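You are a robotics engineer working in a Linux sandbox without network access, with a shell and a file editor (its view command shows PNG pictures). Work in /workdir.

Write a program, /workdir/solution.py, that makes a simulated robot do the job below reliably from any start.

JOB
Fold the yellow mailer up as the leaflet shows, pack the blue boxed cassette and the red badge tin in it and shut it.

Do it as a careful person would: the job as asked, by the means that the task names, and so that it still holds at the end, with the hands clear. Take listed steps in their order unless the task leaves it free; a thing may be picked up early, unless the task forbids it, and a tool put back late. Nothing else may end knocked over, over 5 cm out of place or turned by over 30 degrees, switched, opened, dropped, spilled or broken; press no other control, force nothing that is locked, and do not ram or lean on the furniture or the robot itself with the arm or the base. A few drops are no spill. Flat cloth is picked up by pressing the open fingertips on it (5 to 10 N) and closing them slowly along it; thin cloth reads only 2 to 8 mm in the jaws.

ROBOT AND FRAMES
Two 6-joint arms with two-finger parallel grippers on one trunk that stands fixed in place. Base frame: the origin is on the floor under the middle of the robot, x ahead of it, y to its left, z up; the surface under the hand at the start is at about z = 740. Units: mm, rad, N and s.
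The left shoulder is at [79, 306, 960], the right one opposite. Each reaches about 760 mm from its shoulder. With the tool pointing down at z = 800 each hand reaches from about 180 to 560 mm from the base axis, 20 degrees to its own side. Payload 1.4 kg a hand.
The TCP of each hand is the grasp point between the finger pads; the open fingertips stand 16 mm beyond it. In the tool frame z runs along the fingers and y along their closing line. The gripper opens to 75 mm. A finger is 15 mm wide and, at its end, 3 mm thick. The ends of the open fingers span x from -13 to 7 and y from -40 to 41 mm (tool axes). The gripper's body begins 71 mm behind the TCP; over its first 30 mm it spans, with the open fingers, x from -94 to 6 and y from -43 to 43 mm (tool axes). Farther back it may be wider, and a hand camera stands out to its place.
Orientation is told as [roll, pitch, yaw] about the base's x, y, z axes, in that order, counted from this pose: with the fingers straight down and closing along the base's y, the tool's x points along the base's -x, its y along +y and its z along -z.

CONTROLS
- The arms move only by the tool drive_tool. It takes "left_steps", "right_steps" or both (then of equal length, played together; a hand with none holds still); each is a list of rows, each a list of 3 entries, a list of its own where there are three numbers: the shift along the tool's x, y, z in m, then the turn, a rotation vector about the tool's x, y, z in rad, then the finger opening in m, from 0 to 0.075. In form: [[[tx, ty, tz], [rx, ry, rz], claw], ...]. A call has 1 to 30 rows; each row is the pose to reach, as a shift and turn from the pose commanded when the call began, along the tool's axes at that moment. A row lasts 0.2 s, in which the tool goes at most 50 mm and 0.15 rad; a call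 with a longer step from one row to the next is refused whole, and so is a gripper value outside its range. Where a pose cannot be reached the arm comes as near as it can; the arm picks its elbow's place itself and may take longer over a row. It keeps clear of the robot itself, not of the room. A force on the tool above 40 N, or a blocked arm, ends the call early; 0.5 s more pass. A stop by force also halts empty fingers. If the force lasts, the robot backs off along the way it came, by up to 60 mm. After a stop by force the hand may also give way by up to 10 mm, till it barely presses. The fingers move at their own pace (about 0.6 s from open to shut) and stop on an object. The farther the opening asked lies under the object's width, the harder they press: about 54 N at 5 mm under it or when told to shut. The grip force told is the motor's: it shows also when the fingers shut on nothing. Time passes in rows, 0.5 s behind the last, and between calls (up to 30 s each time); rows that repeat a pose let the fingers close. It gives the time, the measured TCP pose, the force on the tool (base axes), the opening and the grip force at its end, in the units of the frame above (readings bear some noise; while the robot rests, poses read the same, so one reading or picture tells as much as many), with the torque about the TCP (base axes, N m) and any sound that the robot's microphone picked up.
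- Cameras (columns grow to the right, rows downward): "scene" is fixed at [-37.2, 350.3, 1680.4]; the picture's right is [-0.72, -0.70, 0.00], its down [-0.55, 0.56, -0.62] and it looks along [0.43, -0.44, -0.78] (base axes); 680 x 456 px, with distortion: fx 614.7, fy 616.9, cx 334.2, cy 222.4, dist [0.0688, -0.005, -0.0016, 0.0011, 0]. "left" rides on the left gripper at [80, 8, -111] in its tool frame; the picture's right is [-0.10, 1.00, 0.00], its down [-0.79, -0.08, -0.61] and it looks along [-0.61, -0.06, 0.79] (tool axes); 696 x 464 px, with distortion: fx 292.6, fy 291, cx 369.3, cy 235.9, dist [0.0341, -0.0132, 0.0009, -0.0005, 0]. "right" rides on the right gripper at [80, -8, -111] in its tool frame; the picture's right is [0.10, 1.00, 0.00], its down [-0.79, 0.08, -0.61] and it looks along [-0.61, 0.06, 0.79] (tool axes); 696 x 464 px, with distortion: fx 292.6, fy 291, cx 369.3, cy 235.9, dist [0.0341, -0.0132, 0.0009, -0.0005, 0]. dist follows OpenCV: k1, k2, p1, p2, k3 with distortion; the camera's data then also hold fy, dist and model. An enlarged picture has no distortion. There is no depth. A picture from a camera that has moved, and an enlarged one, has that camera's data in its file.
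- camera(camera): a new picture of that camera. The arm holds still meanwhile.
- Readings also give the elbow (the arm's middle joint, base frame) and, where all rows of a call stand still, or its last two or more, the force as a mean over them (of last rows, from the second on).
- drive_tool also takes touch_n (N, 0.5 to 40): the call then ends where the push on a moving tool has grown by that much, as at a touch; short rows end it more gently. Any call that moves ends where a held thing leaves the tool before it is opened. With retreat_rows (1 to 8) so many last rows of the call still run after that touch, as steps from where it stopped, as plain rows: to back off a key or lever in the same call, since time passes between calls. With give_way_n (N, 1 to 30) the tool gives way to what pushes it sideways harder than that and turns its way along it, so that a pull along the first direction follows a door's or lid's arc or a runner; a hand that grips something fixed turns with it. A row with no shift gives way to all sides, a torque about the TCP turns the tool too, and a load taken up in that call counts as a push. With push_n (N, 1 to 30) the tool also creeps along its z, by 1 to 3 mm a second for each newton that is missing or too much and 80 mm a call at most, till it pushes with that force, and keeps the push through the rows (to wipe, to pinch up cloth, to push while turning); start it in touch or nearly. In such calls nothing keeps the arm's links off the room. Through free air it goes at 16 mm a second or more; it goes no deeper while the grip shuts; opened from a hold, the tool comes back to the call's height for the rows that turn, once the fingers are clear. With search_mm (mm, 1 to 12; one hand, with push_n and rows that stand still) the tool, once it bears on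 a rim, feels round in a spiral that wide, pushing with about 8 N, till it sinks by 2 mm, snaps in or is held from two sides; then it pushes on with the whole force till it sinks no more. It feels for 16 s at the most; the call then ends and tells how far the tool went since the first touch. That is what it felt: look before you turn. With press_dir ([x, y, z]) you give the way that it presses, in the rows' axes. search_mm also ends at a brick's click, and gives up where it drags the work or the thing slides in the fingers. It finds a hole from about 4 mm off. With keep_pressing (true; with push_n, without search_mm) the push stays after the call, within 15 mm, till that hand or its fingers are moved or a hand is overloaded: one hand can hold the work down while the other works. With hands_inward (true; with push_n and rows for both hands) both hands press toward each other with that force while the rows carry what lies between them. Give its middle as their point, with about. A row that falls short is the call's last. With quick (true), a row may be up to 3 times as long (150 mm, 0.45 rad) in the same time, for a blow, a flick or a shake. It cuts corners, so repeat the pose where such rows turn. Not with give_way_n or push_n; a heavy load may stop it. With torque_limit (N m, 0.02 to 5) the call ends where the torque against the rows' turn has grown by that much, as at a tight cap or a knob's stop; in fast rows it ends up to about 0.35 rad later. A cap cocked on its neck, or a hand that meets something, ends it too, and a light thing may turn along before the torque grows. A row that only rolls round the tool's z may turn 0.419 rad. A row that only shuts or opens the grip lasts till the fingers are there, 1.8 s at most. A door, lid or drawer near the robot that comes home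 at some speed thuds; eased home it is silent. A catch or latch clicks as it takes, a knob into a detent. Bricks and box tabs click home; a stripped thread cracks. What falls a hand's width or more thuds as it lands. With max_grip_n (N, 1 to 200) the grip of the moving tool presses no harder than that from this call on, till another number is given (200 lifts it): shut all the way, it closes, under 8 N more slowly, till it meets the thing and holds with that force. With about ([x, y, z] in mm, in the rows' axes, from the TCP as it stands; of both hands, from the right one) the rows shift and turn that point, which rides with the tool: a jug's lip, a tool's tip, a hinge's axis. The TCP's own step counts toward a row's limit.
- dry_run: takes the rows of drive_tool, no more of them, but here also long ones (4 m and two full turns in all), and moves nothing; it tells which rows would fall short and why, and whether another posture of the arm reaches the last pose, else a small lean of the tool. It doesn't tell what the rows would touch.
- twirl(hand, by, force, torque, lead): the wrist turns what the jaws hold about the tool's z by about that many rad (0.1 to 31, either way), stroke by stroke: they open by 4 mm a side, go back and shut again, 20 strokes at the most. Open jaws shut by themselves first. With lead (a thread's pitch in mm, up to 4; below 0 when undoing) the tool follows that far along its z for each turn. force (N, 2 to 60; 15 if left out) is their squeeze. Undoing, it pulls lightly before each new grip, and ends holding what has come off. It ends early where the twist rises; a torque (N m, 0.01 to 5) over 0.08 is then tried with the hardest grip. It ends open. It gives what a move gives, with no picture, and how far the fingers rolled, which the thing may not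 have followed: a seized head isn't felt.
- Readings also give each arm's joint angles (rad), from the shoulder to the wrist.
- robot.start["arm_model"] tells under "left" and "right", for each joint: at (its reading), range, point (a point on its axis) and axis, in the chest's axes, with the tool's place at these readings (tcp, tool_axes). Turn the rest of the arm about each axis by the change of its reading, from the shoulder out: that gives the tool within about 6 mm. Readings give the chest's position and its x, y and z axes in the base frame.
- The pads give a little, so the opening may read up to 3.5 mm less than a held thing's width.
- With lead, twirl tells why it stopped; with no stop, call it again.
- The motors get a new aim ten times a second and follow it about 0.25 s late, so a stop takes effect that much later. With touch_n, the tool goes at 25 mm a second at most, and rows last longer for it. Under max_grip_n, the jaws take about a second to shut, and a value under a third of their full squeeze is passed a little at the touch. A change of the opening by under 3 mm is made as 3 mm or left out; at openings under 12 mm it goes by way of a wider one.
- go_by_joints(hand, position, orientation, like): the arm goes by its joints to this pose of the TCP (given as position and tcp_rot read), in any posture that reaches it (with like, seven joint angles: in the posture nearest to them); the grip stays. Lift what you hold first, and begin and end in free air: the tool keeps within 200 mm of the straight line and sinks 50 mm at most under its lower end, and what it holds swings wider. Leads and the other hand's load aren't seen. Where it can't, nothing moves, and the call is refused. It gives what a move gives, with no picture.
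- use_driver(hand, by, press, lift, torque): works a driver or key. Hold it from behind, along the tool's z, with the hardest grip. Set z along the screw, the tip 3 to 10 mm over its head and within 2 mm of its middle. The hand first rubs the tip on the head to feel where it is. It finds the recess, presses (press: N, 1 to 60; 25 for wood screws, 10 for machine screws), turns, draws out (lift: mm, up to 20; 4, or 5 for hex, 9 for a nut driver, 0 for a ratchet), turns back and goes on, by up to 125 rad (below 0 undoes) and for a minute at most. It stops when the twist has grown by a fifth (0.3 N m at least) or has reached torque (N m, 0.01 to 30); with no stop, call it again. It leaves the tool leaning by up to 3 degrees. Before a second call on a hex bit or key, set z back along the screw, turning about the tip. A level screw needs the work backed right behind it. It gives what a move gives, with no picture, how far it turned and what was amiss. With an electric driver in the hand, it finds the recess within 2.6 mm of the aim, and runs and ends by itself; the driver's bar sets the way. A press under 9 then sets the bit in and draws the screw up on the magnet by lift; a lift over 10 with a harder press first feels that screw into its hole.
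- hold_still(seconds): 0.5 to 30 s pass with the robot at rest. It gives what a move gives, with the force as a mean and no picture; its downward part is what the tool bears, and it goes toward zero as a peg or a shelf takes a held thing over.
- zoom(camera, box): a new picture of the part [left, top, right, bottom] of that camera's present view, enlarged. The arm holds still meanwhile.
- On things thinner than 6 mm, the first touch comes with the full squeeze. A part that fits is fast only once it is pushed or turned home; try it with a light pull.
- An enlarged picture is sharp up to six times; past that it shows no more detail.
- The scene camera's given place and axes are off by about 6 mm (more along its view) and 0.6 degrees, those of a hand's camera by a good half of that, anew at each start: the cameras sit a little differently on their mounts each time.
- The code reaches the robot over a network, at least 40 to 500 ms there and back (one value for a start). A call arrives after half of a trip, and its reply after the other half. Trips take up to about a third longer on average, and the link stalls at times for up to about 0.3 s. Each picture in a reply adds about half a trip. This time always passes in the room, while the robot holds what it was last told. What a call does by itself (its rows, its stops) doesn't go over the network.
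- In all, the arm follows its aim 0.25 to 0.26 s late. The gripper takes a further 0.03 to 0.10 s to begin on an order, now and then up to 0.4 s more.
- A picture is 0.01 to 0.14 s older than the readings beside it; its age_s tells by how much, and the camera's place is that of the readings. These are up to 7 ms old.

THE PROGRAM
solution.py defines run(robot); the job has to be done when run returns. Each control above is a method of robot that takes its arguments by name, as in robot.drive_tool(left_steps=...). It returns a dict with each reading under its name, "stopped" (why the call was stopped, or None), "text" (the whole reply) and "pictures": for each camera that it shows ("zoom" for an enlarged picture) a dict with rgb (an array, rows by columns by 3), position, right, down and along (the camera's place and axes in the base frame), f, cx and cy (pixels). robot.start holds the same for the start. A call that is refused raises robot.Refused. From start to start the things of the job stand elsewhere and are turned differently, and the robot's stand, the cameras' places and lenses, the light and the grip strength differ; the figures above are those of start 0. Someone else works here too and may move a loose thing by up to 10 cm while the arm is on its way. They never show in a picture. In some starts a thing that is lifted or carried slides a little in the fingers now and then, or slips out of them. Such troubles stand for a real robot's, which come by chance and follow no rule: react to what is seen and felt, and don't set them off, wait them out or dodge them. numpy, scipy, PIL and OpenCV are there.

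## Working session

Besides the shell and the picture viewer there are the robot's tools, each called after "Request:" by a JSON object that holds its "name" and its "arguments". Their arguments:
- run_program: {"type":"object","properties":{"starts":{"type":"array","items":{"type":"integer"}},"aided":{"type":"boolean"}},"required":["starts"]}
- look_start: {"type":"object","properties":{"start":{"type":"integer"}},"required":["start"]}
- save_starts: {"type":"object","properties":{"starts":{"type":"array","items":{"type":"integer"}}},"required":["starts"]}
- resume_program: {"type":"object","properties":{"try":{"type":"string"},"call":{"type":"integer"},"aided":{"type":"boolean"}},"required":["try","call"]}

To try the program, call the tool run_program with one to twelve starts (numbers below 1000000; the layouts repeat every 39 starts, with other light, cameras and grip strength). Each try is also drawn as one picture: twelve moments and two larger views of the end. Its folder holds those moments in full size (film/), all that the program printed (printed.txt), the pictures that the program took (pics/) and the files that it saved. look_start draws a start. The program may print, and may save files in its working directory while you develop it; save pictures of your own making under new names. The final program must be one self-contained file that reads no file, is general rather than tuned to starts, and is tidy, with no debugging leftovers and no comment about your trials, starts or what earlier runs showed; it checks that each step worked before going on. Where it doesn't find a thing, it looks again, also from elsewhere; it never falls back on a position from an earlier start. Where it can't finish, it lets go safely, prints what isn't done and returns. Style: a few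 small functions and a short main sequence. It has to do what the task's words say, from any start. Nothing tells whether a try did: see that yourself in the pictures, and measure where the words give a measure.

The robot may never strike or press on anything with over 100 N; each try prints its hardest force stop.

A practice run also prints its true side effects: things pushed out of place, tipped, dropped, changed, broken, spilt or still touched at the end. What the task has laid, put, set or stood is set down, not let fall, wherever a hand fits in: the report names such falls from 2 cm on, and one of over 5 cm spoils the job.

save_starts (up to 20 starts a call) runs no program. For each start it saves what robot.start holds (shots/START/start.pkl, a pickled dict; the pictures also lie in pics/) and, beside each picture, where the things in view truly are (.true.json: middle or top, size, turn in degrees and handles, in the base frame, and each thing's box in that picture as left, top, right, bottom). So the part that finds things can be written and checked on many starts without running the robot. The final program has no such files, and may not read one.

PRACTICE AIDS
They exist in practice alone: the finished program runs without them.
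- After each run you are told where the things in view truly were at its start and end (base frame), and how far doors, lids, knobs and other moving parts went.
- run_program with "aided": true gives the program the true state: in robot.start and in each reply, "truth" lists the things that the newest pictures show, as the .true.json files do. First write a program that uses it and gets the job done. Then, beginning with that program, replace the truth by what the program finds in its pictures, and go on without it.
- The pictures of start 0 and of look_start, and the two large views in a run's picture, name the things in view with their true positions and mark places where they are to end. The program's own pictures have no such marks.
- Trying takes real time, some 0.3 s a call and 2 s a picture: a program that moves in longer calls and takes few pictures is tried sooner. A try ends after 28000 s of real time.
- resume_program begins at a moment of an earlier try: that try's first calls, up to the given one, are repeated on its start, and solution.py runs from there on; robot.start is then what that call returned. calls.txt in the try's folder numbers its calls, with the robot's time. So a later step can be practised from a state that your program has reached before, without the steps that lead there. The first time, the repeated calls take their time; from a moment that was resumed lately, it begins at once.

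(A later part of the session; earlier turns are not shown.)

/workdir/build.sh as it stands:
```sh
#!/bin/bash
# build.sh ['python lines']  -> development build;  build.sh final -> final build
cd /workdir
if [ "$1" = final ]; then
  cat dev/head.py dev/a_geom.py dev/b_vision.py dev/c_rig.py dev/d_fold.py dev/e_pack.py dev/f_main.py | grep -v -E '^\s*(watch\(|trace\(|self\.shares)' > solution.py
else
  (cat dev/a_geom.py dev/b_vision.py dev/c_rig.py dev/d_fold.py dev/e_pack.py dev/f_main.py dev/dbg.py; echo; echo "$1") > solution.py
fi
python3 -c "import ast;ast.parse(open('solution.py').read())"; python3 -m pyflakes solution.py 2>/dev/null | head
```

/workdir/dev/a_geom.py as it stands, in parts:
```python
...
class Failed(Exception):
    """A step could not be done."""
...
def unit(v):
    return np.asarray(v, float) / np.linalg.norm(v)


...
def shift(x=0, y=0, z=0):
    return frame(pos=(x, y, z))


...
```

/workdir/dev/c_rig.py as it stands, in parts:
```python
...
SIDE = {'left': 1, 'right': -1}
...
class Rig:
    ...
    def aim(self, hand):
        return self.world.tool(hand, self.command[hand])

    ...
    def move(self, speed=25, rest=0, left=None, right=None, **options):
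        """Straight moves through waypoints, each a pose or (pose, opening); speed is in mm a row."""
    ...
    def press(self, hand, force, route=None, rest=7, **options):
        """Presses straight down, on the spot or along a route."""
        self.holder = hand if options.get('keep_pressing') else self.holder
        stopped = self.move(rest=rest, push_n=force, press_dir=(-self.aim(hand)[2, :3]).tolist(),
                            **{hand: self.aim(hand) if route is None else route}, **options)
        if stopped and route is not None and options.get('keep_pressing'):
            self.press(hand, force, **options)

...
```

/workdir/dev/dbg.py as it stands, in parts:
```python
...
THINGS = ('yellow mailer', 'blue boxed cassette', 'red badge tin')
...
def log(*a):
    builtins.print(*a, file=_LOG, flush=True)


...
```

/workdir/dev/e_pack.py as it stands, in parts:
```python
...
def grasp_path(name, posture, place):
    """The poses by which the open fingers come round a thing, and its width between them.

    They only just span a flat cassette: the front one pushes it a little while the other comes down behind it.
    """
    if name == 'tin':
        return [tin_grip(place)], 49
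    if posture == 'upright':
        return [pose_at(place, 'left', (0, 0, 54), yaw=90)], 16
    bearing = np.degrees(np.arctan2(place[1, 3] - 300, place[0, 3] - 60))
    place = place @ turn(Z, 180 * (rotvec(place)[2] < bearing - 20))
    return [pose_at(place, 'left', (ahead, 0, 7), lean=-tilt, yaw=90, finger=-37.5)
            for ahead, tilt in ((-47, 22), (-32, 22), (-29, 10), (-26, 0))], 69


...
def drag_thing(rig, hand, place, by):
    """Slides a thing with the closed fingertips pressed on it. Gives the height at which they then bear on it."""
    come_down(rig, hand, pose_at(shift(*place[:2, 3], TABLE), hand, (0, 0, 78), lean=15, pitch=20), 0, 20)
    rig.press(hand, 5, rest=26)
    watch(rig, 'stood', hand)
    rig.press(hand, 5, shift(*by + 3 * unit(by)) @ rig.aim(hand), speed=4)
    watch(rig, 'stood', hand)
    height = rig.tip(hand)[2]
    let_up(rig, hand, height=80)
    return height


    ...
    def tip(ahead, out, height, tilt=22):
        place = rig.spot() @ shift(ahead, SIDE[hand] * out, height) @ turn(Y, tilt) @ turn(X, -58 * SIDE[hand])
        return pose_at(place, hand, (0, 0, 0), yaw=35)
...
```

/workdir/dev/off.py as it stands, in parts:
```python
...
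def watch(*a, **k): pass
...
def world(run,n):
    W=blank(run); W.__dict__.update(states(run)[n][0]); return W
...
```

Request:
{"name": "run_program", "arguments": {"starts": [48,45,46,42], "aided": true}}

```text
start 48: the program ran to its end; ended at 214 s after 129 calls; force stops 0; side effects: none; picture: runs/070_start48/film.png
truly, at the start (base frame, mm): yellow mailer middle [363.0, 49.0, 741.0], turned -86.0 degrees; blue boxed cassette middle [443.0, 321.0, 783.0], turned -93.0 degrees; yellow mailer inside top [367.0, 49.0, 743.0], turned -86.0 degrees; red badge tin middle [386.0, -299.0, 749.0], turned 174.0 degrees; yellow mailer right front ear middle [287.0, -60.0, 741.0], turned to -0.0 degrees (shut 90.0, open 0.0); yellow mailer right outer wall middle [371.0, -65.0, 741.0], turned to -0.0 degrees (shut 90.0, open 0.0); yellow mailer right wall top middle [373.0, -99.0, 741.0], turned to 0.0 degrees (shut 90.0, open 0.0); yellow mailer right inner wall middle [375.0, -132.0, 741.0], turned to 0.0 degrees (shut 90.0, open 0.0); yellow mailer front wall middle [279.0, 43.0, 741.0], turned to 0.0 degrees (shut 90.0, open 0.0); order slip middle [520.0, 780.0, 880.0], its own corners [[415.0, 854.0, 880.0], [415.0, 706.0, 880.0], [625.0, 706.0, 880.0], [625.0, 854.0, 880.0]], 99% lying open; yellow mailer right back ear middle [453.0, -49.0, 741.0], turned to 0.0 degrees (shut 90.0, open 0.0); cassette stand middle [443.0, 321.0, 750.0], turned -93.0 degrees; yellow mailer left front ear middle [274.0, 147.0, 741.0], turned to -0.0 degrees (shut 90.0, open 0.0); yellow mailer back wall middle [448.0, 54.0, 741.0], turned to -0.0 degrees (shut 90.0, open 0.0); yellow mailer left outer wall middle [356.0, 162.0, 741.0], turned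 to -0.0 degrees (shut 90.0, open 0.0); yellow mailer left inner wall middle [351.0, 229.0, 741.0], turned to 0.0 degrees (shut 90.0, open 0.0)
truly, at the end (base frame, mm): yellow mailer middle [363.0, 49.0, 741.0], turned -86.0 degrees; blue boxed cassette middle [384.0, 325.0, 748.0], turned -89.0 degrees; yellow mailer inside top [367.0, 49.0, 743.0], turned -86.0 degrees; red badge tin middle [386.0, -299.0, 749.0], turned 174.0 degrees; cassette stand middle [459.0, 321.0, 750.0], turned -89.0 degrees; yellow mailer left inner wall middle [351.0, 229.0, 741.0], turned to 0.0 degrees (shut 90.0, open 0.0); yellow mailer left wall top middle [354.0, 196.0, 741.0], turned to 0.0 degrees (shut 90.0, open 0.0); yellow mailer left outer wall middle [356.0, 162.0, 741.0], turned to -0.0 degrees (shut 90.0, open 0.0); yellow mailer left back ear middle [440.0, 158.0, 741.0], turned to 0.0 degrees (shut 90.0, open 0.0); yellow mailer left front ear middle [274.0, 147.0, 741.0], turned to -0.0 degrees (shut 90.0, open 0.0); yellow mailer left lid wing middle [525.0, 154.0, 741.0], turned to 0.0 degrees (shut 90.0, open 0.0); yellow mailer back wall middle [448.0, 54.0, 741.0], turned to -0.0 degrees (shut 90.0, open 0.0); yellow mailer right inner wall middle [375.0, -132.0, 741.0], turned to 0.0 degrees (shut 90.0, open 0.0); yellow mailer front wall middle [279.0, 43.0, 741.0], turned to 0.0 degrees (shut 90.0, open 0.0); yellow mailer lid middle [530.0, 60.0, 741.0], turned to -0.0 degrees (shut 90.0, open 0.0); yellow mailer right wall top middle [373.0, -99.0, 741.0], turned to 0.0 degrees (shut 90.0, open 0.0)
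truly, parts that move: yellow mailer right front ear turns from 90 (shut) to 0 (open) degrees: -0 at the start, -0 to -0 on the way, -0 at the end; yellow mailer right outer wall turns from 90 (shut) to 0 (open) degrees: -0 at the start, -0 to -0 on the way, -0 at the end; yellow mailer right wall top turns from 90 (shut) to 0 (open) degrees: 0 at the start, 0 to 0 on the way, 0 at the end; yellow mailer right inner wall turns from 90 (shut) to 0 (open) degrees: 0 at the start, 0 to 0 on the way, 0 at the end; yellow mailer front wall turns from 90 (shut) to 0 (open) degrees: 0 at the start, 0 to 0 on the way, 0 at the end; yellow mailer right back ear turns from 90 (shut) to 0 (open) degrees: 0 at the start, 0 to 0 on the way, 0 at the end; yellow mailer left front ear turns from 90 (shut) to 0 (open) degrees: -0 at the start, -0 to -0 on the way, -0 at the end; yellow mailer back wall turns from 90 (shut) to 0 (open) degrees: -0 at the start, -0 to -0 on the way, -0 at the end
DONE 214.1

start 45: the program ran to its end; ended at 174 s after 110 calls; force stops 0; side effects: none; picture: runs/070_start45/film.png
truly, at the start (base frame, mm): yellow mailer middle [462.0, -41.0, 741.0], turned -73.0 degrees; blue boxed cassette middle [520.0, 282.0, 783.0], turned -92.0 degrees; yellow mailer inside top [466.0, -40.0, 743.0], turned -73.0 degrees; red badge tin middle [484.0, -416.0, 749.0], turned -170.0 degrees; cassette stand middle [520.0, 282.0, 750.0], turned -92.0 degrees; order slip middle [620.0, 730.0, 880.0], its own corners [[515.0, 804.0, 880.0], [515.0, 656.0, 880.0], [725.0, 656.0, 880.0], [725.0, 804.0, 880.0]], 99% lying open; yellow mailer left inner wall middle [410.0, 132.0, 741.0], turned to 0.0 degrees (shut 90.0, open 0.0); yellow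 mailer right inner wall middle [515.0, -215.0, 741.0], turned to 0.0 degrees (shut 90.0, open 0.0)
truly, at the end (base frame, mm): yellow mailer middle [462.0, -41.0, 741.0], turned -73.0 degrees; blue boxed cassette middle [381.0, 291.0, 748.0], turned -89.0 degrees; yellow mailer inside top [466.0, -40.0, 743.0], turned -73.0 degrees; red badge tin middle [484.0, -416.0, 749.0], turned -170.0 degrees; cassette stand middle [528.0, 282.0, 750.0], turned -90.0 degrees; yellow mailer left inner wall middle [410.0, 132.0, 741.0], turned to 0.0 degrees (shut 90.0, open 0.0); yellow mailer left wall top middle [419.0, 100.0, 741.0], turned to 0.0 degrees (shut 90.0, open 0.0); yellow mailer left outer wall middle [429.0, 68.0, 741.0], turned to -0.0 degrees (shut 90.0, open 0.0); yellow mailer left back ear middle [512.0, 82.0, 741.0], turned to 0.0 degrees (shut 90.0, open 0.0); yellow mailer left front ear middle [352.0, 34.0, 741.0], turned to -0.0 degrees (shut 90.0, open 0.0); yellow mailer right front ear middle [413.0, -165.0, 741.0], turned to -0.0 degrees (shut 90.0, open 0.0); yellow mailer left lid wing middle [595.0, 98.0, 741.0], turned to 0.0 degrees (shut 90.0, open 0.0); yellow mailer right inner wall middle [515.0, -215.0, 741.0], turned to 0.0 degrees (shut 90.0, open 0.0); yellow mailer right wall top middle [505.0, -183.0, 741.0], turned to 0.0 degrees (shut 90.0, open 0.0); yellow mailer right outer wall middle [495.0, -150.0, 741.0], turned to -0.0 degrees (shut 90.0, open 0.0); yellow mailer back wall middle [543.0, -17.0, 741.0], turned to -0.0 degrees (shut 90.0, open 0.0)
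truly, parts that move: yellow mailer left inner wall turns from 90 (shut) to 0 (open) degrees: 0 at the start, 0 to 0 on the way, 0 at the end; yellow mailer right inner wall turns from 90 (shut) to 0 (open) degrees: 0 at the start, 0 to 0 on the way, 0 at the end; yellow mailer left outer wall turns from 90 (shut) to 0 (open) degrees: -0 at the start, -0 to -0 on the way, -0 at the end; yellow mailer left wall top turns from 90 (shut) to 0 (open) degrees: 0 at the start, 0 to 0 on the way, 0 at the end; yellow mailer right front ear turns from 90 (shut) to 0 (open) degrees: -0 at the start, -0 to -0 on the way, -0 at the end; yellow mailer right outer wall turns from 90 (shut) to 0 (open) degrees: -0 at the start, -0 to -0 on the way, -0 at the end; yellow mailer right wall top turns from 90 (shut) to 0 (open) degrees: 0 at the start, 0 to 0 on the way, 0 at the end; yellow mailer left back ear turns from 90 (shut) to 0 (open) degrees: 0 at the start, 0 to 0 on the way, 0 at the end
DONE 173.6

start 46: the program ran to its end; ended at 154 s after 108 calls; force stops 0; side effects: none; picture: runs/070_start46/film.png
truly, at the start (base frame, mm): yellow mailer middle [463.0, 51.0, 741.0], turned -108.0 degrees; blue boxed cassette middle [552.0, 429.0, 783.0], turned -91.0 degrees; yellow mailer inside top [467.0, 50.0, 743.0], turned -108.0 degrees; red badge tin middle [472.0, -215.0, 749.0], turned -176.0 degrees; yellow mailer right inner wall middle [409.0, -121.0, 741.0], turned to 0.0 degrees (shut 90.0, open 0.0); cassette stand middle [552.0, 429.0, 750.0], turned -91.0 degrees; yellow mailer right wall top middle [419.0, -89.0, 741.0], turned to 0.0 degrees (shut 90.0, open 0.0); yellow mailer left front ear middle [416.0, 175.0, 741.0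], turned to -0.0 degrees (shut 90.0, open 0.0)
truly, at the end (base frame, mm): yellow mailer middle [463.0, 51.0, 741.0], turned -108.0 degrees; blue boxed cassette middle [394.0, 286.0, 748.0], turned -90.0 degrees; yellow mailer inside top [467.0, 50.0, 743.0], turned -108.0 degrees; red badge tin middle [472.0, -215.0, 749.0], turned -176.0 degrees; yellow mailer left front ear middle [416.0, 175.0, 741.0], turned to -0.0 degrees (shut 90.0, open 0.0); yellow mailer left inner wall middle [518.0, 224.0, 741.0], turned to 0.0 degrees (shut 90.0, open 0.0); yellow mailer left wall top middle [508.0, 192.0, 741.0], turned to 0.0 degrees (shut 90.0, open 0.0); yellow mailer left outer wall middle [498.0, 160.0, 741.0], turned to -0.0 degrees (shut 90.0, open 0.0); yellow mailer front wall middle [383.0, 77.0, 741.0], turned to 0.0 degrees (shut 90.0, open 0.0); cassette stand middle [558.0, 429.0, 750.0], turned -90.0 degrees; yellow mailer left back ear middle [574.0, 125.0, 741.0], turned to 0.0 degrees (shut 90.0, open 0.0); yellow mailer back wall middle [544.0, 26.0, 741.0], turned to -0.0 degrees (shut 90.0, open 0.0); yellow mailer right front ear middle [353.0, -22.0, 741.0], turned to -0.0 degrees (shut 90.0, open 0.0); yellow mailer right inner wall middle [409.0, -121.0, 741.0], turned to 0.0 degrees (shut 90.0, open 0.0); yellow mailer left lid wing middle [652.0, 90.0, 741.0], turned to 0.0 degrees (shut 90.0, open 0.0); yellow mailer right outer wall middle [429.0, -57.0, 741.0], turned to -0.0 degrees (shut 90.0, open 0.0)
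truly, parts that move: yellow mailer right inner wall turns from 90 (shut) to 0 (open) degrees: 0 at the start, 0 to 0 on the way, 0 at the end; yellow mailer right wall top turns from 90 (shut) to 0 (open) degrees: 0 at the start, 0 to 0 on the way, 0 at the end; yellow mailer left front ear turns from 90 (shut) to 0 (open) degrees: -0 at the start, -0 to -0 on the way, -0 at the end; yellow mailer right outer wall turns from 90 (shut) to 0 (open) degrees: -0 at the start, -0 to -0 on the way, -0 at the end; yellow mailer left outer wall turns from 90 (shut) to 0 (open) degrees: -0 at the start, -0 to -0 on the way, -0 at the end; yellow mailer left wall top turns from 90 (shut) to 0 (open) degrees: 0 at the start, 0 to 0 on the way, 0 at the end; yellow mailer right back ear turns from 90 (shut) to 0 (open) degrees: 0 at the start, 0 to 0 on the way, 0 at the end; yellow mailer left inner wall turns from 90 (shut) to 0 (open) degrees: 0 at the start, 0 to 0 on the way, 0 at the end
DONE 153.8

start 42: the program ran to its end; ended at 164 s after 111 calls; force stops 0; side effects: none; picture: runs/070_start42/film.png
truly, at the start (base frame, mm): yellow mailer middle [367.0, 29.0, 741.0], turned -87.0 degrees; blue boxed cassette middle [410.0, 371.0, 783.0], turned -91.0 degrees; yellow mailer inside top [371.0, 29.0, 743.0], turned -87.0 degrees; red badge tin middle [366.0, -248.0, 749.0], turned -176.0 degrees; yellow mailer left inner wall middle [358.0, 210.0, 741.0], turned to 0.0 degrees (shut 90.0, open 0.0); yellow mailer left wall top middle [360.0, 176.0, 741.0], turned to 0.0 degrees (shut 90.0, open 0.0); yellow mailer left outer wall middle [361.0, 143.0, 741.0], turned to -0.0 degrees (shut 90.0, open 0.0); yellow mailer left front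 ear middle [279.0, 128.0, 741.0], turned to -0.0 degrees (shut 90.0, open 0.0); yellow mailer right front ear middle [289.0, -79.0, 741.0], turned to -0.0 degrees (shut 90.0, open 0.0); yellow mailer left back ear middle [445.0, 136.0, 741.0], turned to 0.0 degrees (shut 90.0, open 0.0); cassette stand middle [410.0, 371.0, 750.0], turned -91.0 degrees; yellow mailer right outer wall middle [372.0, -85.0, 741.0], turned to -0.0 degrees (shut 90.0, open 0.0); yellow mailer front wall middle [283.0, 25.0, 741.0], turned to 0.0 degrees (shut 90.0, open 0.0); yellow mailer right wall top middle [374.0, -119.0, 741.0], turned to 0.0 degrees (shut 90.0, open 0.0); yellow mailer right inner wall middle [376.0, -152.0, 741.0], turned to 0.0 degrees (shut 90.0, open 0.0); yellow mailer left lid wing middle [530.0, 131.0, 741.0], turned to 0.0 degrees (shut 90.0, open 0.0)
truly, at the end (base frame, mm): yellow mailer middle [367.0, 29.0, 741.0], turned -87.0 degrees; blue boxed cassette middle [538.0, 371.0, 748.0], turned -92.0 degrees; yellow mailer inside top [371.0, 29.0, 743.0], turned -87.0 degrees; red badge tin middle [366.0, -248.0, 749.0], turned -176.0 degrees; cassette stand middle [411.0, 371.0, 750.0], turned -91.0 degrees; yellow mailer left lid wing middle [530.0, 131.0, 741.0], turned to 0.0 degrees (shut 90.0, open 0.0); yellow mailer left inner wall middle [358.0, 210.0, 741.0], turned to 0.0 degrees (shut 90.0, open 0.0); yellow mailer left back ear middle [445.0, 136.0, 741.0], turned to 0.0 degrees (shut 90.0, open 0.0); yellow mailer left wall top middle [360.0, 176.0, 741.0], turned to 0.0 degrees (shut 90.0, open 0.0); yellow mailer right inner wall middle [376.0, -152.0, 741.0], turned to 0.0 degrees (shut 90.0, open 0.0); yellow mailer left outer wall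 middle [361.0, 143.0, 741.0], turned to -0.0 degrees (shut 90.0, open 0.0); yellow mailer right wall top middle [374.0, -119.0, 741.0], turned to 0.0 degrees (shut 90.0, open 0.0); yellow mailer right outer wall middle [372.0, -85.0, 741.0], turned to -0.0 degrees (shut 90.0, open 0.0); yellow mailer lid middle [534.0, 37.0, 741.0], turned to -0.0 degrees (shut 90.0, open 0.0); yellow mailer right front ear middle [289.0, -79.0, 741.0], turned to -0.0 degrees (shut 90.0, open 0.0); yellow mailer tuck flap middle [613.0, 41.0, 741.0], turned to -0.0 degrees (shut 90.0, open 0.0)
truly, parts that move: yellow mailer left inner wall turns from 90 (shut) to 0 (open) degrees: 0 at the start, 0 to 0 on the way, 0 at the end; yellow mailer left wall top turns from 90 (shut) to 0 (open) degrees: 0 at the start, 0 to 0 on the way, 0 at the end; yellow mailer left outer wall turns from 90 (shut) to 0 (open) degrees: -0 at the start, -0 to -0 on the way, -0 at the end; yellow mailer left front ear turns from 90 (shut) to 0 (open) degrees: -0 at the start, -0 to -0 on the way, -0 at the end; yellow mailer right front ear turns from 90 (shut) to 0 (open) degrees: -0 at the start, -0 to -0 on the way, -0 at the end; yellow mailer left back ear turns from 90 (shut) to 0 (open) degrees: 0 at the start, 0 to 0 on the way, 0 at the end; yellow mailer right outer wall turns from 90 (shut) to 0 (open) degrees: -0 at the start, -0 to -0 on the way, -0 at the end; yellow mailer front wall turns from 90 (shut) to 0 (open) degrees: 0 at the start, 0 to 0 on the way, 0 at the end
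DONE 164.4
```

```bash
cd /workdir && for s in 48 45 46 42; do echo "== $s"; ./lg 070:$s "STEP drop" 260 | sed -E "s/ \('red'.*//; s/ lead \[[^]]*\]//" | cut -c1-150; done
```

```text
== 48
[9] STEP drop t=14.4
[12] seek cassette 0.94 upright (([457.8, 315.4]), ([-2.9])) ([443.0, 321.0, 783.0], -93.0, 90)
[15] seek cassette 0.94 upright (([460.5, 316.5]), ([-3.4])) ([443.0, 321.0, 783.0], -93.0, 90)
[18] closer cassette 0.94 (([458.6, 315.6]), ([-3.7])) ([443.0, 321.0, 783.0], -93.0, 90)
[23] grasped l tips [92 270 53 109 268 53] F [0 0 2] gap 16.7 ('blu', [445.0, 321.0, 783.0], -93.0, 90)
[33] seek cassette 0.77 upright (([389.1, 321 ]), ([-7.5])) ([375.0, 323.0, 753.0], -91.0, 173)
[35] seek cassette 0.91 flat (([392.6, 319.1]), ([-0.5])) ([375.0, 323.0, 753.0], -91.0, 173)
[39] stood l tips [30 276 29 30 276 29] F [-1 0 3] gap 0.0 ('blu', [375.0, 323.0, 753.0], -91.0, 173)
[41] stood l tips [6 278 17 6 278 17] F [1 -0 4] gap 0.0 ('blu', [370.0, 323.0, 748.0], -91.0, 180)
[46] seek cassette 0.93 flat (([387.4, 314.8]), ([-1])) ([368.0, 323.0, 748.0], -91.0, 180)
[50] closer cassette 0.99 (([384.7, 318.9]), ([-1.1])) ([368.0, 323.0, 748.0], -91.0, 180)
[54] grasped l tips [8 273 7 77 269 7] F [2 -2 1] gap 69.6 ('blu', [387.0, 323.0, 749.0], -90.0, 180)
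[56] stood l tips [6 273 54 75 268 54] F [-0 1 -4] gap 69.6 ('blu', [385.0, 322.0, 794.0], -90.0, 179)
[64] seek cassette 0.92 flat (([394.9, 317.7]), ([-1.1])) ([384.0, 323.0, 748.0], -90.0, 180)
[66] seek cassette 0.96 flat (([391.4, 318.4]), ([1])) ([384.0, 323.0, 748.0], -90.0, 180)
[71] stood l tips [30 277 29 30 277 29] F [-1 -0 3] gap 0.0 ('blu', [384.0, 323.0, 748.0], -90.0, 180)
[73] stood l tips [10 277 17 10 277 17] F [4 1 7] gap 0.0 ('blu', [382.0, 323.0, 748.0], -90.0, 180)
[78] seek cassette 0.93 flat (([398.3, 313.9]), ([-0.6])) ([382.0, 323.0, 748.0], -90.0, 180)
[80] seek cassette 0.96 flat (([387.2, 317.5]), ([0.3])) ([382.0, 323.0, 748.0], -90.0, 180)
[84] closer cassette 0.99 (([394.7, 317.1]), ([-0.8])) ([382.0, 323.0, 748.0], -90.0, 180)
[88] grasped l tips [7 274 7 76 271 8] F [-5 -0 3] gap 69.5 ('blu', [386.0, 323.0, 749.0], -89.0, 180)
[90] stood l tips [5 275 54 75 272 53] F [-0 -0 -5] gap 69.5 ('blu', [384.0, 324.0, 793.0], -89.0, 179)
[98] seek cassette 0.92 flat (([394.5, 317.7]), ([-0])) ([384.0, 323.0, 748.0], -89.0, 180)
[100] seek cassette 0.96 flat (([393.4, 318.9]), ([2])) ([384.0, 323.0, 748.0], -89.0, 180)
[105] stood l tips [30 276 29 30 276 29] F [-0 -1 3] gap 0.0 ('blu', [384.0, 323.0, 748.0], -89.0, 180)
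[107] stood l tips [9 278 17 9 278 17] F [-1 -1 10] gap 0.0 ('blu', [382.0, 323.0, 748.0], -89.0, 180)
[112] seek cassette 0.93 flat (([398.5, 314.3]), ([0.9])) ([379.0, 324.0, 748.0], -89.0, 180)
[114] seek cassette 0.96 flat (([388.1, 318.2]), ([1.6])) ([379.0, 324.0, 748.0], -89.0, 180)
[118] closer cassette 0.99 (([395.6, 317.9]), ([0.6])) ([379.0, 324.0, 748.0], -89.0, 180)
[122] grasped l tips [9 274 6 79 273 7] F [-3 -1 4] gap 69.6 ('blu', [389.0, 324.0, 749.0], -89.0, 180)
[124] stood l tips [5 275 53 75 273 53] F [-0 -1 -4] gap 69.6 ('blu', [384.0, 325.0, 794.0], -89.0, 179)
DONE 214.1
== 45
[9] STEP drop t=14.5
[12] seek cassette 0.94 upright (([524.1, 276.5]), ([-2.1])) ([520.0, 282.0, 783.0], -92.0, 90)
[15] seek cassette 0.94 upright (([527.6, 278.2]), ([-2.1])) ([520.0, 282.0, 783.0], -92.0, 90)
[19] closer cassette 0.95 (([525 , 277.5]), ([-3])) ([520.0, 282.0, 783.0], -92.0, 90)
[24] grasped l tips [143 293 51 159 288 51] F [2 0 0] gap 16.8 ('blu', [520.0, 282.0, 783.0], -92.0, 90)
[34] seek cassette 0.48 flat (([488.9, 288.4]), ([-7.3])) ([520.0, 282.0, 783.0], -92.0, 90)
[36] seek cassette 0.93 flat (([448.8, 289.8]), ([-5.2])) ([520.0, 282.0, 783.0], -92.0, 90)
[38] seek cassette 0.98 flat (([444.9, 290.2]), ([0.5])) ([520.0, 282.0, 783.0], -92.0, 90)
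[42] stood l tips [75 326 28 75 326 28] F [0 0 3] gap 0.0 
[44] stood l tips [59 329 17 59 329 17] F [-2 0 8] gap 0.0 ('blu', [439.0, 293.0, 748.0], -89.0, 180)
[49] seek cassette 0.95 flat (([448.6, 285.2]), ([-0.8])) ([437.0, 293.0, 748.0], -89.0, 180)
[52] closer cassette 0.97 (([445.4, 290.2]), ([0.4])) ([437.0, 293.0, 748.0], -89.0, 180)
[57] grasped l tips [59 324 6 125 304 7] F [-7 1 4] gap 69.5 ('blu', [456.0, 292.0, 749.0], -90.0, 180)
[59] stood l tips [58 326 52 124 306 52] F [0 -2 -4] gap 69.5 ('blu', [454.0, 292.0, 793.0], -90.0, 179)
[67] seek cassette 0.97 flat (([388.6, 296.7]), ([34.5])) ([454.0, 292.0, 793.0], -90.0, 179)
[69] seek cassette 0.96 flat (([385.1, 295.2]), ([34.7])) ([454.0, 292.0, 793.0], -90.0, 179)
[72] seek cassette 0.97 flat (([388 , 295.5]), ([34.7])) ([454.0, 292.0, 793.0], -90.0, 179)
[76] closer cassette 0.96 (([388.9, 296.4]), ([35])) ([454.0, 292.0, 793.0], -90.0, 179)
[80] grasped l tips [5 338 6 71 361 7] F [3 -1 2] gap 69.5 ('blu', [393.0, 306.0, 749.0], -53.0, 180)
[82] stood l tips [3 339 53 68 361 53] F [-0 0 -4] gap 69.5 ('blu', [391.0, 306.0, 794.0], -53.0, 180)
[90] seek cassette 0.97 flat (([387.5, 289.2]), ([-48.5])) ([382.0, 290.0, 748.0], 42.0, 180)
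[92] seek cassette 0.97 flat (([385.6, 287.4]), ([-49])) ([382.0, 290.0, 748.0], 42.0, 180)
[95] seek cassette 0.98 flat (([387.6, 287.4]), ([-49.5])) ([382.0, 290.0, 748.0], 42.0, 180)
[98] closer cassette 0.98 (([386 , 288.3]), ([-49.3])) ([382.0, 290.0, 748.0], 42.0, 180)
[103] grasped l tips [28 318 3 -1 382 4] F [0 -0 0] gap 69.5 ('blu', [374.0, 300.0, 749.0], 41.0, 180)
[105] stood l tips [30 318 51 1 381 52] F [-0 -0 -5] gap 69.5 ('blu', [376.0, 300.0, 796.0], 41.0, 179)
DONE 173.6
== 46
[9] STEP drop t=13.2
[12] seek cassette 0.95 upright (([546.6, 437 ]), ([0.6])) ([552.0, 429.0, 783.0], -91.0, 90)
[15] seek cassette 0.96 upright (([546.5, 439.9]), ([1.4])) ([552.0, 429.0, 783.0], -91.0, 90)
[19] closer cassette 0.96 (([542.6, 438.8]), ([0])) ([552.0, 429.0, 783.0], -91.0, 90)
[24] grasped l tips [-36 388 51 -21 393 51] F [-8 -1 -0] gap 16.7 ('blu', [555.0, 429.0, 784.0], -90.0, 90)
[34] seek cassette 0.82 flat (([499.4, 430.3]), ([-8.2])) ([487.0, 422.0, 753.0], -91.0, 173)
[36] seek cassette 0.92 flat (([478.1, 432.7]), ([0.1])) ([487.0, 422.0, 753.0], -91.0, 173)
[40] stood l tips [-93 366 25 -93 366 25] F [-1 1 3] gap 0.0 ('blu', [487.0, 422.0, 753.0], -91.0, 173)
[42] stood l tips [-108 360 18 -108 360 18] F [-1 -1 8] gap 0.0 ('blu', [477.0, 419.0, 748.0], -91.0, 180)
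[47] seek cassette 0.93 flat (([463 , 427.2]), ([0.2])) ([471.0, 419.0, 748.0], -91.0, 180)
[50] closer cassette 0.98 (([463.8, 428.5]), ([0.5])) ([471.0, 419.0, 748.0], -91.0, 180)
[54] grasped l tips [-123 350 7 -56 370 8] F [-6 -1 2] gap 69.7 ('blu', [488.0, 418.0, 749.0], -90.0, 180)
[56] stood l tips [-127 348 53 -60 367 52] F [-0 0 -4] gap 69.7 ('blu', [483.0, 417.0, 792.0], -90.0, 178)
[64] seek cassette 0.98 flat (([390.7, 289.1]), ([35.5])) ([395.0, 281.0, 748.0], -56.0, 180)
[66] seek cassette 0.97 flat (([389.8, 286.1]), ([35.6])) ([395.0, 281.0, 748.0], -56.0, 180)
[69] seek cassette 0.98 flat (([391.3, 286 ]), ([35.4])) ([395.0, 281.0, 748.0], -56.0, 180)
[73] closer cassette 0.98 (([391.2, 286.1]), ([35.6])) ([395.0, 281.0, 748.0], -56.0, 180)
[77] grasped l tips [-146 180 6 -104 235 6] F [-1 -0 0] gap 69.6 ('blu', [407.0, 287.0, 749.0], -55.0, 180)
[79] stood l tips [-145 180 53 -103 235 53] F [1 -1 -4] gap 69.6 ('blu', [407.0, 287.0, 795.0], -55.0, 180)
[87] seek cassette 0.97 flat (([388.7, 291.1]), ([-51])) ([407.0, 287.0, 795.0], -55.0, 180)
[89] seek cassette 0.98 flat (([386.8, 289.8]), ([-50.6])) ([407.0, 287.0, 795.0], -55.0, 180)
[92] seek cassette 0.98 flat (([388.6, 289.5]), ([-51])) ([407.0, 287.0, 795.0], -55.0, 180)
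[96] closer cassette 0.98 (([386 , 290.7]), ([-51.1])) ([407.0, 287.0, 795.0], -55.0, 180)
[101] grasped l tips [-119 189 3 -176 228 4] F [-2 -1 -0] gap 69.6 ('blu', [386.0, 293.0, 749.0], 38.0, 180)
[103] stood l tips [-118 189 52 -176 228 52] F [-0 0 -4] gap 69.6 ('blu', [387.0, 293.0, 797.0], 38.0, 179)
DONE 153.8
== 42
[9] STEP drop t=12.6
[12] seek cassette 0.96 upright (([402.7, 374.9]), ([-0.4])) ([410.0, 371.0, 783.0], -91.0, 90)
[15] seek cassette 0.96 upright (([404.1, 377.2]), ([-1])) ([410.0, 371.0, 783.0], -91.0, 90)
[18] closer cassette 0.95 (([401.3, 377.1]), ([-1.3])) ([410.0, 371.0, 783.0], -91.0, 90)
[22] grasped l tips [52 347 52 68 346 52] F [-3 -1 2] gap 16.6 ('blu', [411.0, 371.0, 783.0], -91.0, 89)
[32] seek cassette 0.91 flat (([483.7, 383 ]), ([-1.1])) ([501.0, 376.0, 748.0], -91.0, 0)
[34] seek cassette 0.94 flat (([487.9, 381.4]), ([-0.1])) ([501.0, 376.0, 748.0], -91.0, 0)
[38] stood l tips [146 347 23 146 347 23] F [-1 -0 3] gap 0.0 ('blu', [501.0, 376.0, 748.0], -91.0, 0)
[40] stood l tips [165 345 18 165 345 18] F [-6 -0 8] gap 0.0 ('blu', [515.0, 374.0, 748.0], -92.0, 0)
[45] seek cassette 0.92 flat (([511.1, 376.8]), ([-1.4])) ([515.0, 374.0, 748.0], -92.0, 0)
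[49] closer cassette 0.99 (([507.2, 378.4]), ([-1.3])) ([515.0, 374.0, 748.0], -92.0, 0)
[53] grasped l tips [147 340 6 216 334 6] F [-9 0 2] gap 69.5 ('blu', [533.0, 373.0, 749.0], -92.0, 0)
[55] stood l tips [144 340 50 213 334 49] F [2 -0 -4] gap 69.5 ('blu', [530.0, 373.0, 791.0], -92.0, 1)
[63] seek cassette 0.24 flat (([530.1, 337.9]), ([89])) ([528.0, 373.0, 748.0], -92.0, 0)
[65] seek cassette 0.92 flat (([511.7, 376 ]), ([-2.2])) ([528.0, 373.0, 748.0], -92.0, 0)
[67] seek cassette 0.94 flat (([517.4, 378.6]), ([-1.7])) ([528.0, 373.0, 748.0], -92.0, 0)
[70] seek cassette 0.94 flat (([516 , 380.9]), ([-1.8])) ([528.0, 373.0, 748.0], -92.0, 0)
[74] closer cassette 0.99 (([520.3, 377.7]), ([-1.5])) ([528.0, 373.0, 748.0], -92.0, 0)
[78] grasped l tips [152 344 6 221 338 6] F [-9 -0 4] gap 69.5 ('blu', [538.0, 372.0, 749.0], -92.0, 0)
[80] stood l tips [149 344 50 218 338 49] F [0 -0 -5] gap 69.5 ('blu', [534.0, 372.0, 790.0], -92.0, 1)
[88] seek cassette 0.24 flat (([534.2, 343.2]), ([82.5])) ([533.0, 372.0, 748.0], -92.0, 0)
[90] seek cassette 0.91 flat (([516.2, 376 ]), ([-2.1])) ([533.0, 372.0, 748.0], -92.0, 0)
[92] seek cassette 0.93 flat (([521.5, 377.1]), ([-1.7])) ([533.0, 372.0, 748.0], -92.0, 0)
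[95] seek cassette 0.94 flat (([521 , 378.7]), ([-1.8])) ([533.0, 372.0, 748.0], -92.0, 0)
[99] closer cassette 0.99 (([525.2, 376.5]), ([-1.8])) ([533.0, 372.0, 748.0], -92.0, 0)
[104] grasped l tips [157 341 6 226 335 6] F [-9 -0 0] gap 69.5 ('blu', [543.0, 371.0, 749.0], -92.0, 0)
[106] stood l tips [154 341 50 223 335 49] F [1 -0 -4] gap 69.5 ('blu', [539.0, 370.0, 791.0], -92.0, 1)
DONE 164.4
```

```bash
cd /workdir && python3 - <<'E'
s=open('dev/e_pack.py').read()
s=s.replace("((-47, 22), (-32, 22), (-29, 10), (-26, 0))","((-48, 22), (-36, 22), (-33, 10), (-31, 0))")
a="""    rig.press(hand, 5, rest=26)
    watch(rig, 'stood', hand)
    rig.press(hand, 5, shift(*by + 3 * unit(by)) @ rig.aim(hand), speed=4)
"""
b="""    rig.press(hand, 5, rest=50)
    watch(rig, 'stood', hand)
    goal = rig.tip(hand) + by - 3 * unit(by)
    for _ in range(3):
        rig.press(hand, 5, shift(*(goal - rig.tip(hand))[:2]) @ rig.aim(hand), speed=4, rest=3)
"""
assert a in s; s=s.replace(a,b)
open('dev/e_pack.py','w').write(s)
E
cat > dev/x8.py <<'E'
MODES = {(443, 321): 'cdrop195', (552, 429): 'cdrop0', (392, 268): 'coff14', (390, 349): 'toff-45', (457, 252): 'tdrop195', (346, 243): 'coff-14', (420, 410): 'cdrop45'}
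_bring, _lay, _set, DONE = bring, lay_cassette_down, set_down, []
def mode(rig):
    if not hasattr(rig, 'mode'):
        x, y = rig.places['stand'][:2, 3]
        c = [t['centre'] for t in rig.robot.start['truth'] if t['name'] == THINGS[1]]
        if c: x, y = c[0][:2]
        rig.mode = next((m for k, m in MODES.items() if np.hypot(k[0] - x, k[1] - y) < (3 if c else 12)), '')
        log('MODE', rig.mode)
    return rig.mode
def bring(rig, hand, goal):
    m = mode(rig)
    if m[:5] == {'left': 'cdrop', 'right': 'tdrop'}[hand]:
        rig.mode = ''
        _bring(rig, hand, shift(y=SIDE[hand] * float(m[5:])) @ goal) if float(m[5:]) < 100 else rig.move(speed=18, **{hand: [shift(z=30) @ rig.aim(hand), shift(y=SIDE[hand] * 195) @ goal]})
        rig.move(rest=5, **{hand: (rig.aim(hand), 75)}); rig.move(rest=3, **{hand: (shift(z=20) @ rig.aim(hand), 0)})
        raise Failed('injected drop')
    _bring(rig, hand, goal)
def offset(f, key):
    def g(rig, *a):
        m = mode(rig)
        if m[:4] != key: return f(rig, *a)
        rig.mode = ''; d = float(m[4:])
        if key == 'toff': return f(rig, a[0], shift(y=d) @ a[1], a[2])
        rig.world.x[1] += d
        try: f(rig, *a)
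        finally: rig.world.x[1] -= d
    return g
lay_cassette_down, set_down = offset(_lay, 'coff'), offset(_set, 'toff')
E
./build.sh "$(cat dev/x8.py)"; python3 /tmp/t7.py 2>&1 | head -4
```

```text
time 168.5 pics 5
track:126<tuck_in:335 ARMS hand-fore=144
time 218.5 pics 6
time 170.0 pics 5
```

Request:
{"name": "run_program", "arguments": {"starts": [41,52,50,45,44,87,85,93,90,92,79,95], "aided": true}}

```text
start 41: the program ran to its end; ended at 1220 s after 666 calls; force stops 0; side effects: none; picture: runs/071_start41/film.png
truly, at the start (base frame, mm): yellow mailer middle [376.0, 76.0, 741.0], turned -71.0 degrees; blue boxed cassette middle [451.0, 380.0, 783.0], turned -90.0 degrees; yellow mailer inside top [380.0, 77.0, 743.0], turned -71.0 degrees; red badge tin middle [403.0, -278.0, 749.0], turned 153.0 degrees; yellow mailer right front ear middle [330.0, -49.0, 741.0], turned to -0.0 degrees (shut 90.0, open 0.0); yellow mailer front wall middle [296.0, 49.0, 741.0], turned to 0.0 degrees (shut 90.0, open 0.0); yellow mailer right outer wall middle [412.0, -32.0, 741.0], turned to -0.0 degrees (shut 90.0, open 0.0); yellow mailer right wall top middle [423.0, -64.0, 741.0], turned to 0.0 degrees (shut 90.0, open 0.0); yellow mailer right inner wall middle [433.0, -96.0, 741.0], turned to 0.0 degrees (shut 90.0, open 0.0); yellow mailer left front ear middle [264.0, 148.0, 741.0], turned to -0.0 degrees (shut 90.0, open 0.0); cassette stand middle [451.0, 380.0, 750.0], turned -90.0 degrees; yellow mailer right back ear middle [488.0, 4.0, 741.0], turned to 0.0 degrees (shut 90.0, open 0.0); yellow mailer back wall middle [456.0, 103.0, 741.0], turned to -0.0 degrees (shut 90.0, open 0.0); yellow mailer left outer wall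 middle [339.0, 184.0, 741.0], turned to -0.0 degrees (shut 90.0, open 0.0); order slip middle [520.0, 830.0, 880.0], its own corners [[415.0, 904.0, 880.0], [415.0, 756.0, 880.0], [625.0, 756.0, 880.0], [625.0, 904.0, 880.0]], 99% lying open; yellow mailer left wall top middle [329.0, 216.0, 741.0], turned to 0.0 degrees (shut 90.0, open 0.0)
truly, at the end (base frame, mm): yellow mailer right wall top middle [372.0, -87.0, 803.0], turned to 83.2 degrees (shut 90.0, open 0.0); yellow mailer left wall top middle [377.0, 74.0, 803.0], turned to 83.8 degrees (shut 90.0, open 0.0); yellow mailer right outer wall middle [372.0, -90.0, 772.0], turned to 89.6 degrees (shut 90.0, open 0.0); yellow mailer left outer wall middle [377.0, 77.0, 772.0], turned to 89.6 degrees (shut 90.0, open 0.0); yellow mailer right inner wall middle [372.0, -83.0, 773.0], turned to 96.0 degrees (shut 90.0, open 0.0); yellow mailer right lid wing middle [373.0, -75.0, 778.0], turned to 97.7 degrees (shut 90.0, open 0.0); yellow mailer left inner wall middle [377.0, 70.0, 773.0], turned to 95.5 degrees (shut 90.0, open 0.0); yellow mailer left lid wing middle [377.0, 63.0, 778.0], turned to 95.9 degrees (shut 90.0, open 0.0); yellow mailer lid middle [375.0, -6.0, 800.0], turned to 91.4 degrees (shut 90.0, open 0.0); yellow mailer front wall middle [320.0, -5.0, 772.0], turned to 89.3 degrees (shut 90.0, open 0.0); yellow mailer tuck flap middle [323.0, -5.0, 771.0], turned to 88.1 degrees (shut 90.0, open 0.0); yellow mailer back wall middle [428.0, -8.0, 772.0], turned to 91.1 degrees (shut 90.0, open 0.0); cassette stand middle [456.0, 380.0, 750.0], turned -90.0 degrees; mailer leaflet middle [780.0, 91.0, 873.0], turned -82.0 degrees
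truly, parts that move: yellow mailer right front ear turns from 90 (shut) to 0 (open) degrees: -0 at the start, -27.9 to 168.4 on the way, 89.6 at the end; yellow mailer front wall turns from 90 (shut) to 0 (open) degrees: 0 at the start, 0 to 146.9 on the way, 89.3 at the end; yellow mailer right outer wall turns from 90 (shut) to 0 (open) degrees: -0 at the start, -0.1 to 90.7 on the way, 89.6 at the end; yellow mailer right wall top turns from 90 (shut) to 0 (open) degrees: 0 at the start, -0.6 to 98.7 on the way, 83.2 at the end; yellow mailer right inner wall turns from 90 (shut) to 0 (open) degrees: 0 at the start, 0 to 107.1 on the way, 96 at the end; yellow mailer left front ear turns from 90 (shut) to 0 (open) degrees: -0 at the start, -27.9 to 156.5 on the way, 89.5 at the end; yellow mailer right back ear turns from 90 (shut) to 0 (open) degrees: 0 at the start, -50.6 to 155.3 on the way, 89.5 at the end; yellow mailer back wall turns from 90 (shut) to 0 (open) degrees: -0 at the start, -0 to 152.7 on the way, 91.1 at the end
DONE 1219.7

start 52: the program ran to its end; ended at 1683 s after 960 calls; force stops 0; side effects: none; picture: runs/071_start52/film.png
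truly, at the start (base frame, mm): yellow mailer middle [407.0, 22.0, 741.0], turned -157.0 degrees; blue boxed cassette middle [438.0, 248.0, 783.0], turned -88.0 degrees; yellow mailer inside top [409.0, 19.0, 743.0], turned -157.0 degrees; red badge tin middle [407.0, -373.0, 749.0], turned -175.0 degrees; yellow mailer right back ear middle [344.0, -95.0, 741.0], turned to 0.0 degrees (shut 90.0, open 0.0); yellow mailer right lid wing middle [386.0, -169.0, 741.0], turned to 0.0 degrees (shut 90.0, open 0.0); yellow mailer right wall top middle [271.0, -35.0, 741.0], turned to 0.0 degrees (shut 90.0, open 0.0); yellow mailer right inner wall middle [240.0, -48.0, 741.0], turned to 0.0 degrees (shut 90.0, open 0.0); yellow mailer right outer wall middle [302.0, -22.0, 741.0], turned to -0.0 degrees (shut 90.0, open 0.0); yellow mailer back wall middle [440.0, -56.0, 741.0], turned to -0.0 degrees (shut 90.0, open 0.0); yellow mailer lid middle [473.0, -132.0, 741.0], turned to -0.0 degrees (shut 90.0, open 0.0); yellow mailer right front ear middle [279.0, 58.0, 741.0], turned to -0.0 degrees (shut 90.0, open 0.0); yellow mailer tuck flap middle [504.0, -205.0, 741.0], turned to -0.0 degrees (shut 90.0, open 0.0); yellow mailer front wall middle [374.0, 100.0, 741.0], turned to 0.0 degrees (shut 90.0, open 0.0); cassette stand middle [438.0, 248.0, 750.0], turned -88.0 degrees; yellow mailer left back ear middle [535.0, -14.0, 741.0], turned to 0.0 degrees (shut 90.0, open 0.0)
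truly, at the end (base frame, mm): yellow mailer middle [356.0, 15.0, 741.0], turned -97.0 degrees; blue boxed cassette middle [373.0, 10.0, 751.0], turned -97.0 degrees; yellow mailer inside top [360.0, 14.0, 743.0], turned -97.0 degrees; red badge tin middle [365.0, 13.0, 769.0], turned -141.0 degrees; yellow mailer left wall top middle [366.0, 94.0, 803.0], turned to 81.0 degrees (shut 90.0, open 0.0); yellow mailer right lid wing middle [406.0, -62.0, 860.0], turned to 95.7 degrees (shut 90.0, open 0.0); yellow mailer left lid wing middle [424.0, 76.0, 860.0], turned to 97.0 degrees (shut 90.0, open 0.0); yellow mailer right wall top middle [346.0, -65.0, 803.0], turned to 87.8 degrees (shut 90.0, open 0.0); yellow mailer left outer wall middle [366.0, 98.0, 772.0], turned to 89.6 degrees (shut 90.0, open 0.0); yellow mailer left inner wall middle [365.0, 91.0, 774.0], turned to 98.3 degrees (shut 90.0, open 0.0); yellow mailer right outer wall middle [346.0, -68.0, 772.0], turned to 89.6 degrees (shut 90.0, open 0.0); yellow mailer left back ear middle [396.0, 91.0, 771.0], turned to 89.5 degrees (shut 90.0, open 0.0); yellow mailer right inner wall middle [346.0, -61.0, 773.0], turned to 92.0 degrees (shut 90.0, open 0.0); cassette stand middle [441.0, 248.0, 750.0], turned -88.0 degrees; yellow mailer lid middle [434.0, 5.0, 849.0], turned to -28.5 degrees (shut 90.0, open 0.0); yellow mailer front wall middle [302.0, 22.0, 772.0], turned to 89.5 degrees (shut 90.0, open 0.0)
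truly, parts that move: yellow mailer right back ear turns from 90 (shut) to 0 (open) degrees: 0 at the start, -61.8 to 155.4 on the way, 89.5 at the end; yellow mailer right lid wing turns from 90 (shut) to 0 (open) degrees: 0 at the start, -0.1 to 162 on the way, 95.7 at the end; yellow mailer right wall top turns from 90 (shut) to 0 (open) degrees: 0 at the start, -2.2 to 98.7 on the way, 87.8 at the end; yellow mailer right inner wall turns from 90 (shut) to 0 (open) degrees: 0 at the start, 0 to 105.6 on the way, 92 at the end; yellow mailer right outer wall turns from 90 (shut) to 0 (open) degrees: -0 at the start, -0.2 to 90.7 on the way, 89.6 at the end; yellow mailer back wall turns from 90 (shut) to 0 (open) degrees: -0 at the start, -0 to 155.9 on the way, 90.1 at the end; yellow mailer lid turns from 90 (shut) to 0 (open) degrees: -0 at the start, -57.8 to 9.7 on the way, -28.5 at the end; yellow mailer right front ear turns from 90 (shut) to 0 (open) degrees: -0 at the start, -27.7 to 156.9 on the way, 89.5 at the end
Stopped: the lid springs open. Not done: shutting the lid

start 50: the program ran to its end; ended at 1184 s after 656 calls; force stops 0; side effects: none; picture: runs/071_start50/film.png
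truly, at the start (base frame, mm): yellow mailer middle [430.0, 15.0, 741.0], turned -125.0 degrees; blue boxed cassette middle [484.0, 333.0, 783.0], turned -92.0 degrees; yellow mailer inside top [434.0, 12.0, 743.0], turned -125.0 degrees; red badge tin middle [458.0, -343.0, 749.0], turned 165.0 degrees; yellow mailer right inner wall middle [326.0, -134.0, 741.0], turned to 0.0 degrees (shut 90.0, open 0.0); yellow mailer right wall top middle [345.0, -106.0, 741.0], turned to 0.0 degrees (shut 90.0, open 0.0); yellow mailer right outer wall middle [365.0, -79.0, 741.0], turned to -0.0 degrees (shut 90.0, open 0.0); yellow mailer right front ear middle [303.0, -22.0, 741.0], turned to -0.0 degrees (shut 90.0, open 0.0); yellow mailer right back ear middle [439.0, -118.0, 741.0], turned to 0.0 degrees (shut 90.0, open 0.0); yellow mailer front wall middle [362.0, 63.0, 741.0], turned to 0.0 degrees (shut 90.0, open 0.0); yellow mailer left front ear middle [422.0, 147.0, 741.0], turned to -0.0 degrees (shut 90.0, open 0.0); yellow mailer back wall middle [500.0, -34.0, 741.0], turned to -0.0 degrees (shut 90.0, open 0.0); yellow mailer right lid wing middle [513.0, -159.0, 741.0], turned to 0.0 degrees (shut 90.0, open 0.0); yellow mailer left outer wall middle [496.0, 108.0, 741.0], turned to -0.0 degrees (shut 90.0, open 0.0); yellow mailer left wall top middle [515.0, 136.0, 741.0], turned to 0.0 degrees (shut 90.0, open 0.0); yellow mailer lid middle [567.0, -82.0, 741.0], turned to -0.0 degrees (shut 90.0, open 0.0)
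truly, at the end (base frame, mm): yellow mailer right wall top middle [365.0, -85.0, 803.0], turned to 79.5 degrees (shut 90.0, open 0.0); yellow mailer left wall top middle [373.0, 75.0, 803.0], turned to 88.0 degrees (shut 90.0, open 0.0); yellow mailer left outer wall middle [373.0, 78.0, 772.0], turned to 89.5 degrees (shut 90.0, open 0.0); yellow mailer right outer wall middle [365.0, -89.0, 772.0], turned to 89.6 degrees (shut 90.0, open 0.0); yellow mailer right inner wall middle [365.0, -82.0, 774.0], turned to 99.8 degrees (shut 90.0, open 0.0); yellow mailer left inner wall middle [373.0, 71.0, 773.0], turned to 91.3 degrees (shut 90.0, open 0.0); yellow mailer left lid wing middle [373.0, 65.0, 778.0], turned to 94.4 degrees (shut 90.0, open 0.0); yellow mailer right lid wing middle [367.0, -75.0, 778.0], turned to 96.2 degrees (shut 90.0, open 0.0); yellow mailer lid middle [369.0, -5.0, 800.0], turned to 91.3 degrees (shut 90.0, open 0.0); yellow mailer front wall middle [315.0, -3.0, 772.0], turned to 89.2 degrees (shut 90.0, open 0.0); yellow mailer tuck flap middle [318.0, -3.0, 771.0], turned to 88.3 degrees (shut 90.0, open 0.0); yellow mailer back wall middle [422.0, -8.0, 772.0], turned to 91.2 degrees (shut 90.0, open 0.0); cassette stand middle [487.0, 333.0, 750.0], turned -92.0 degrees
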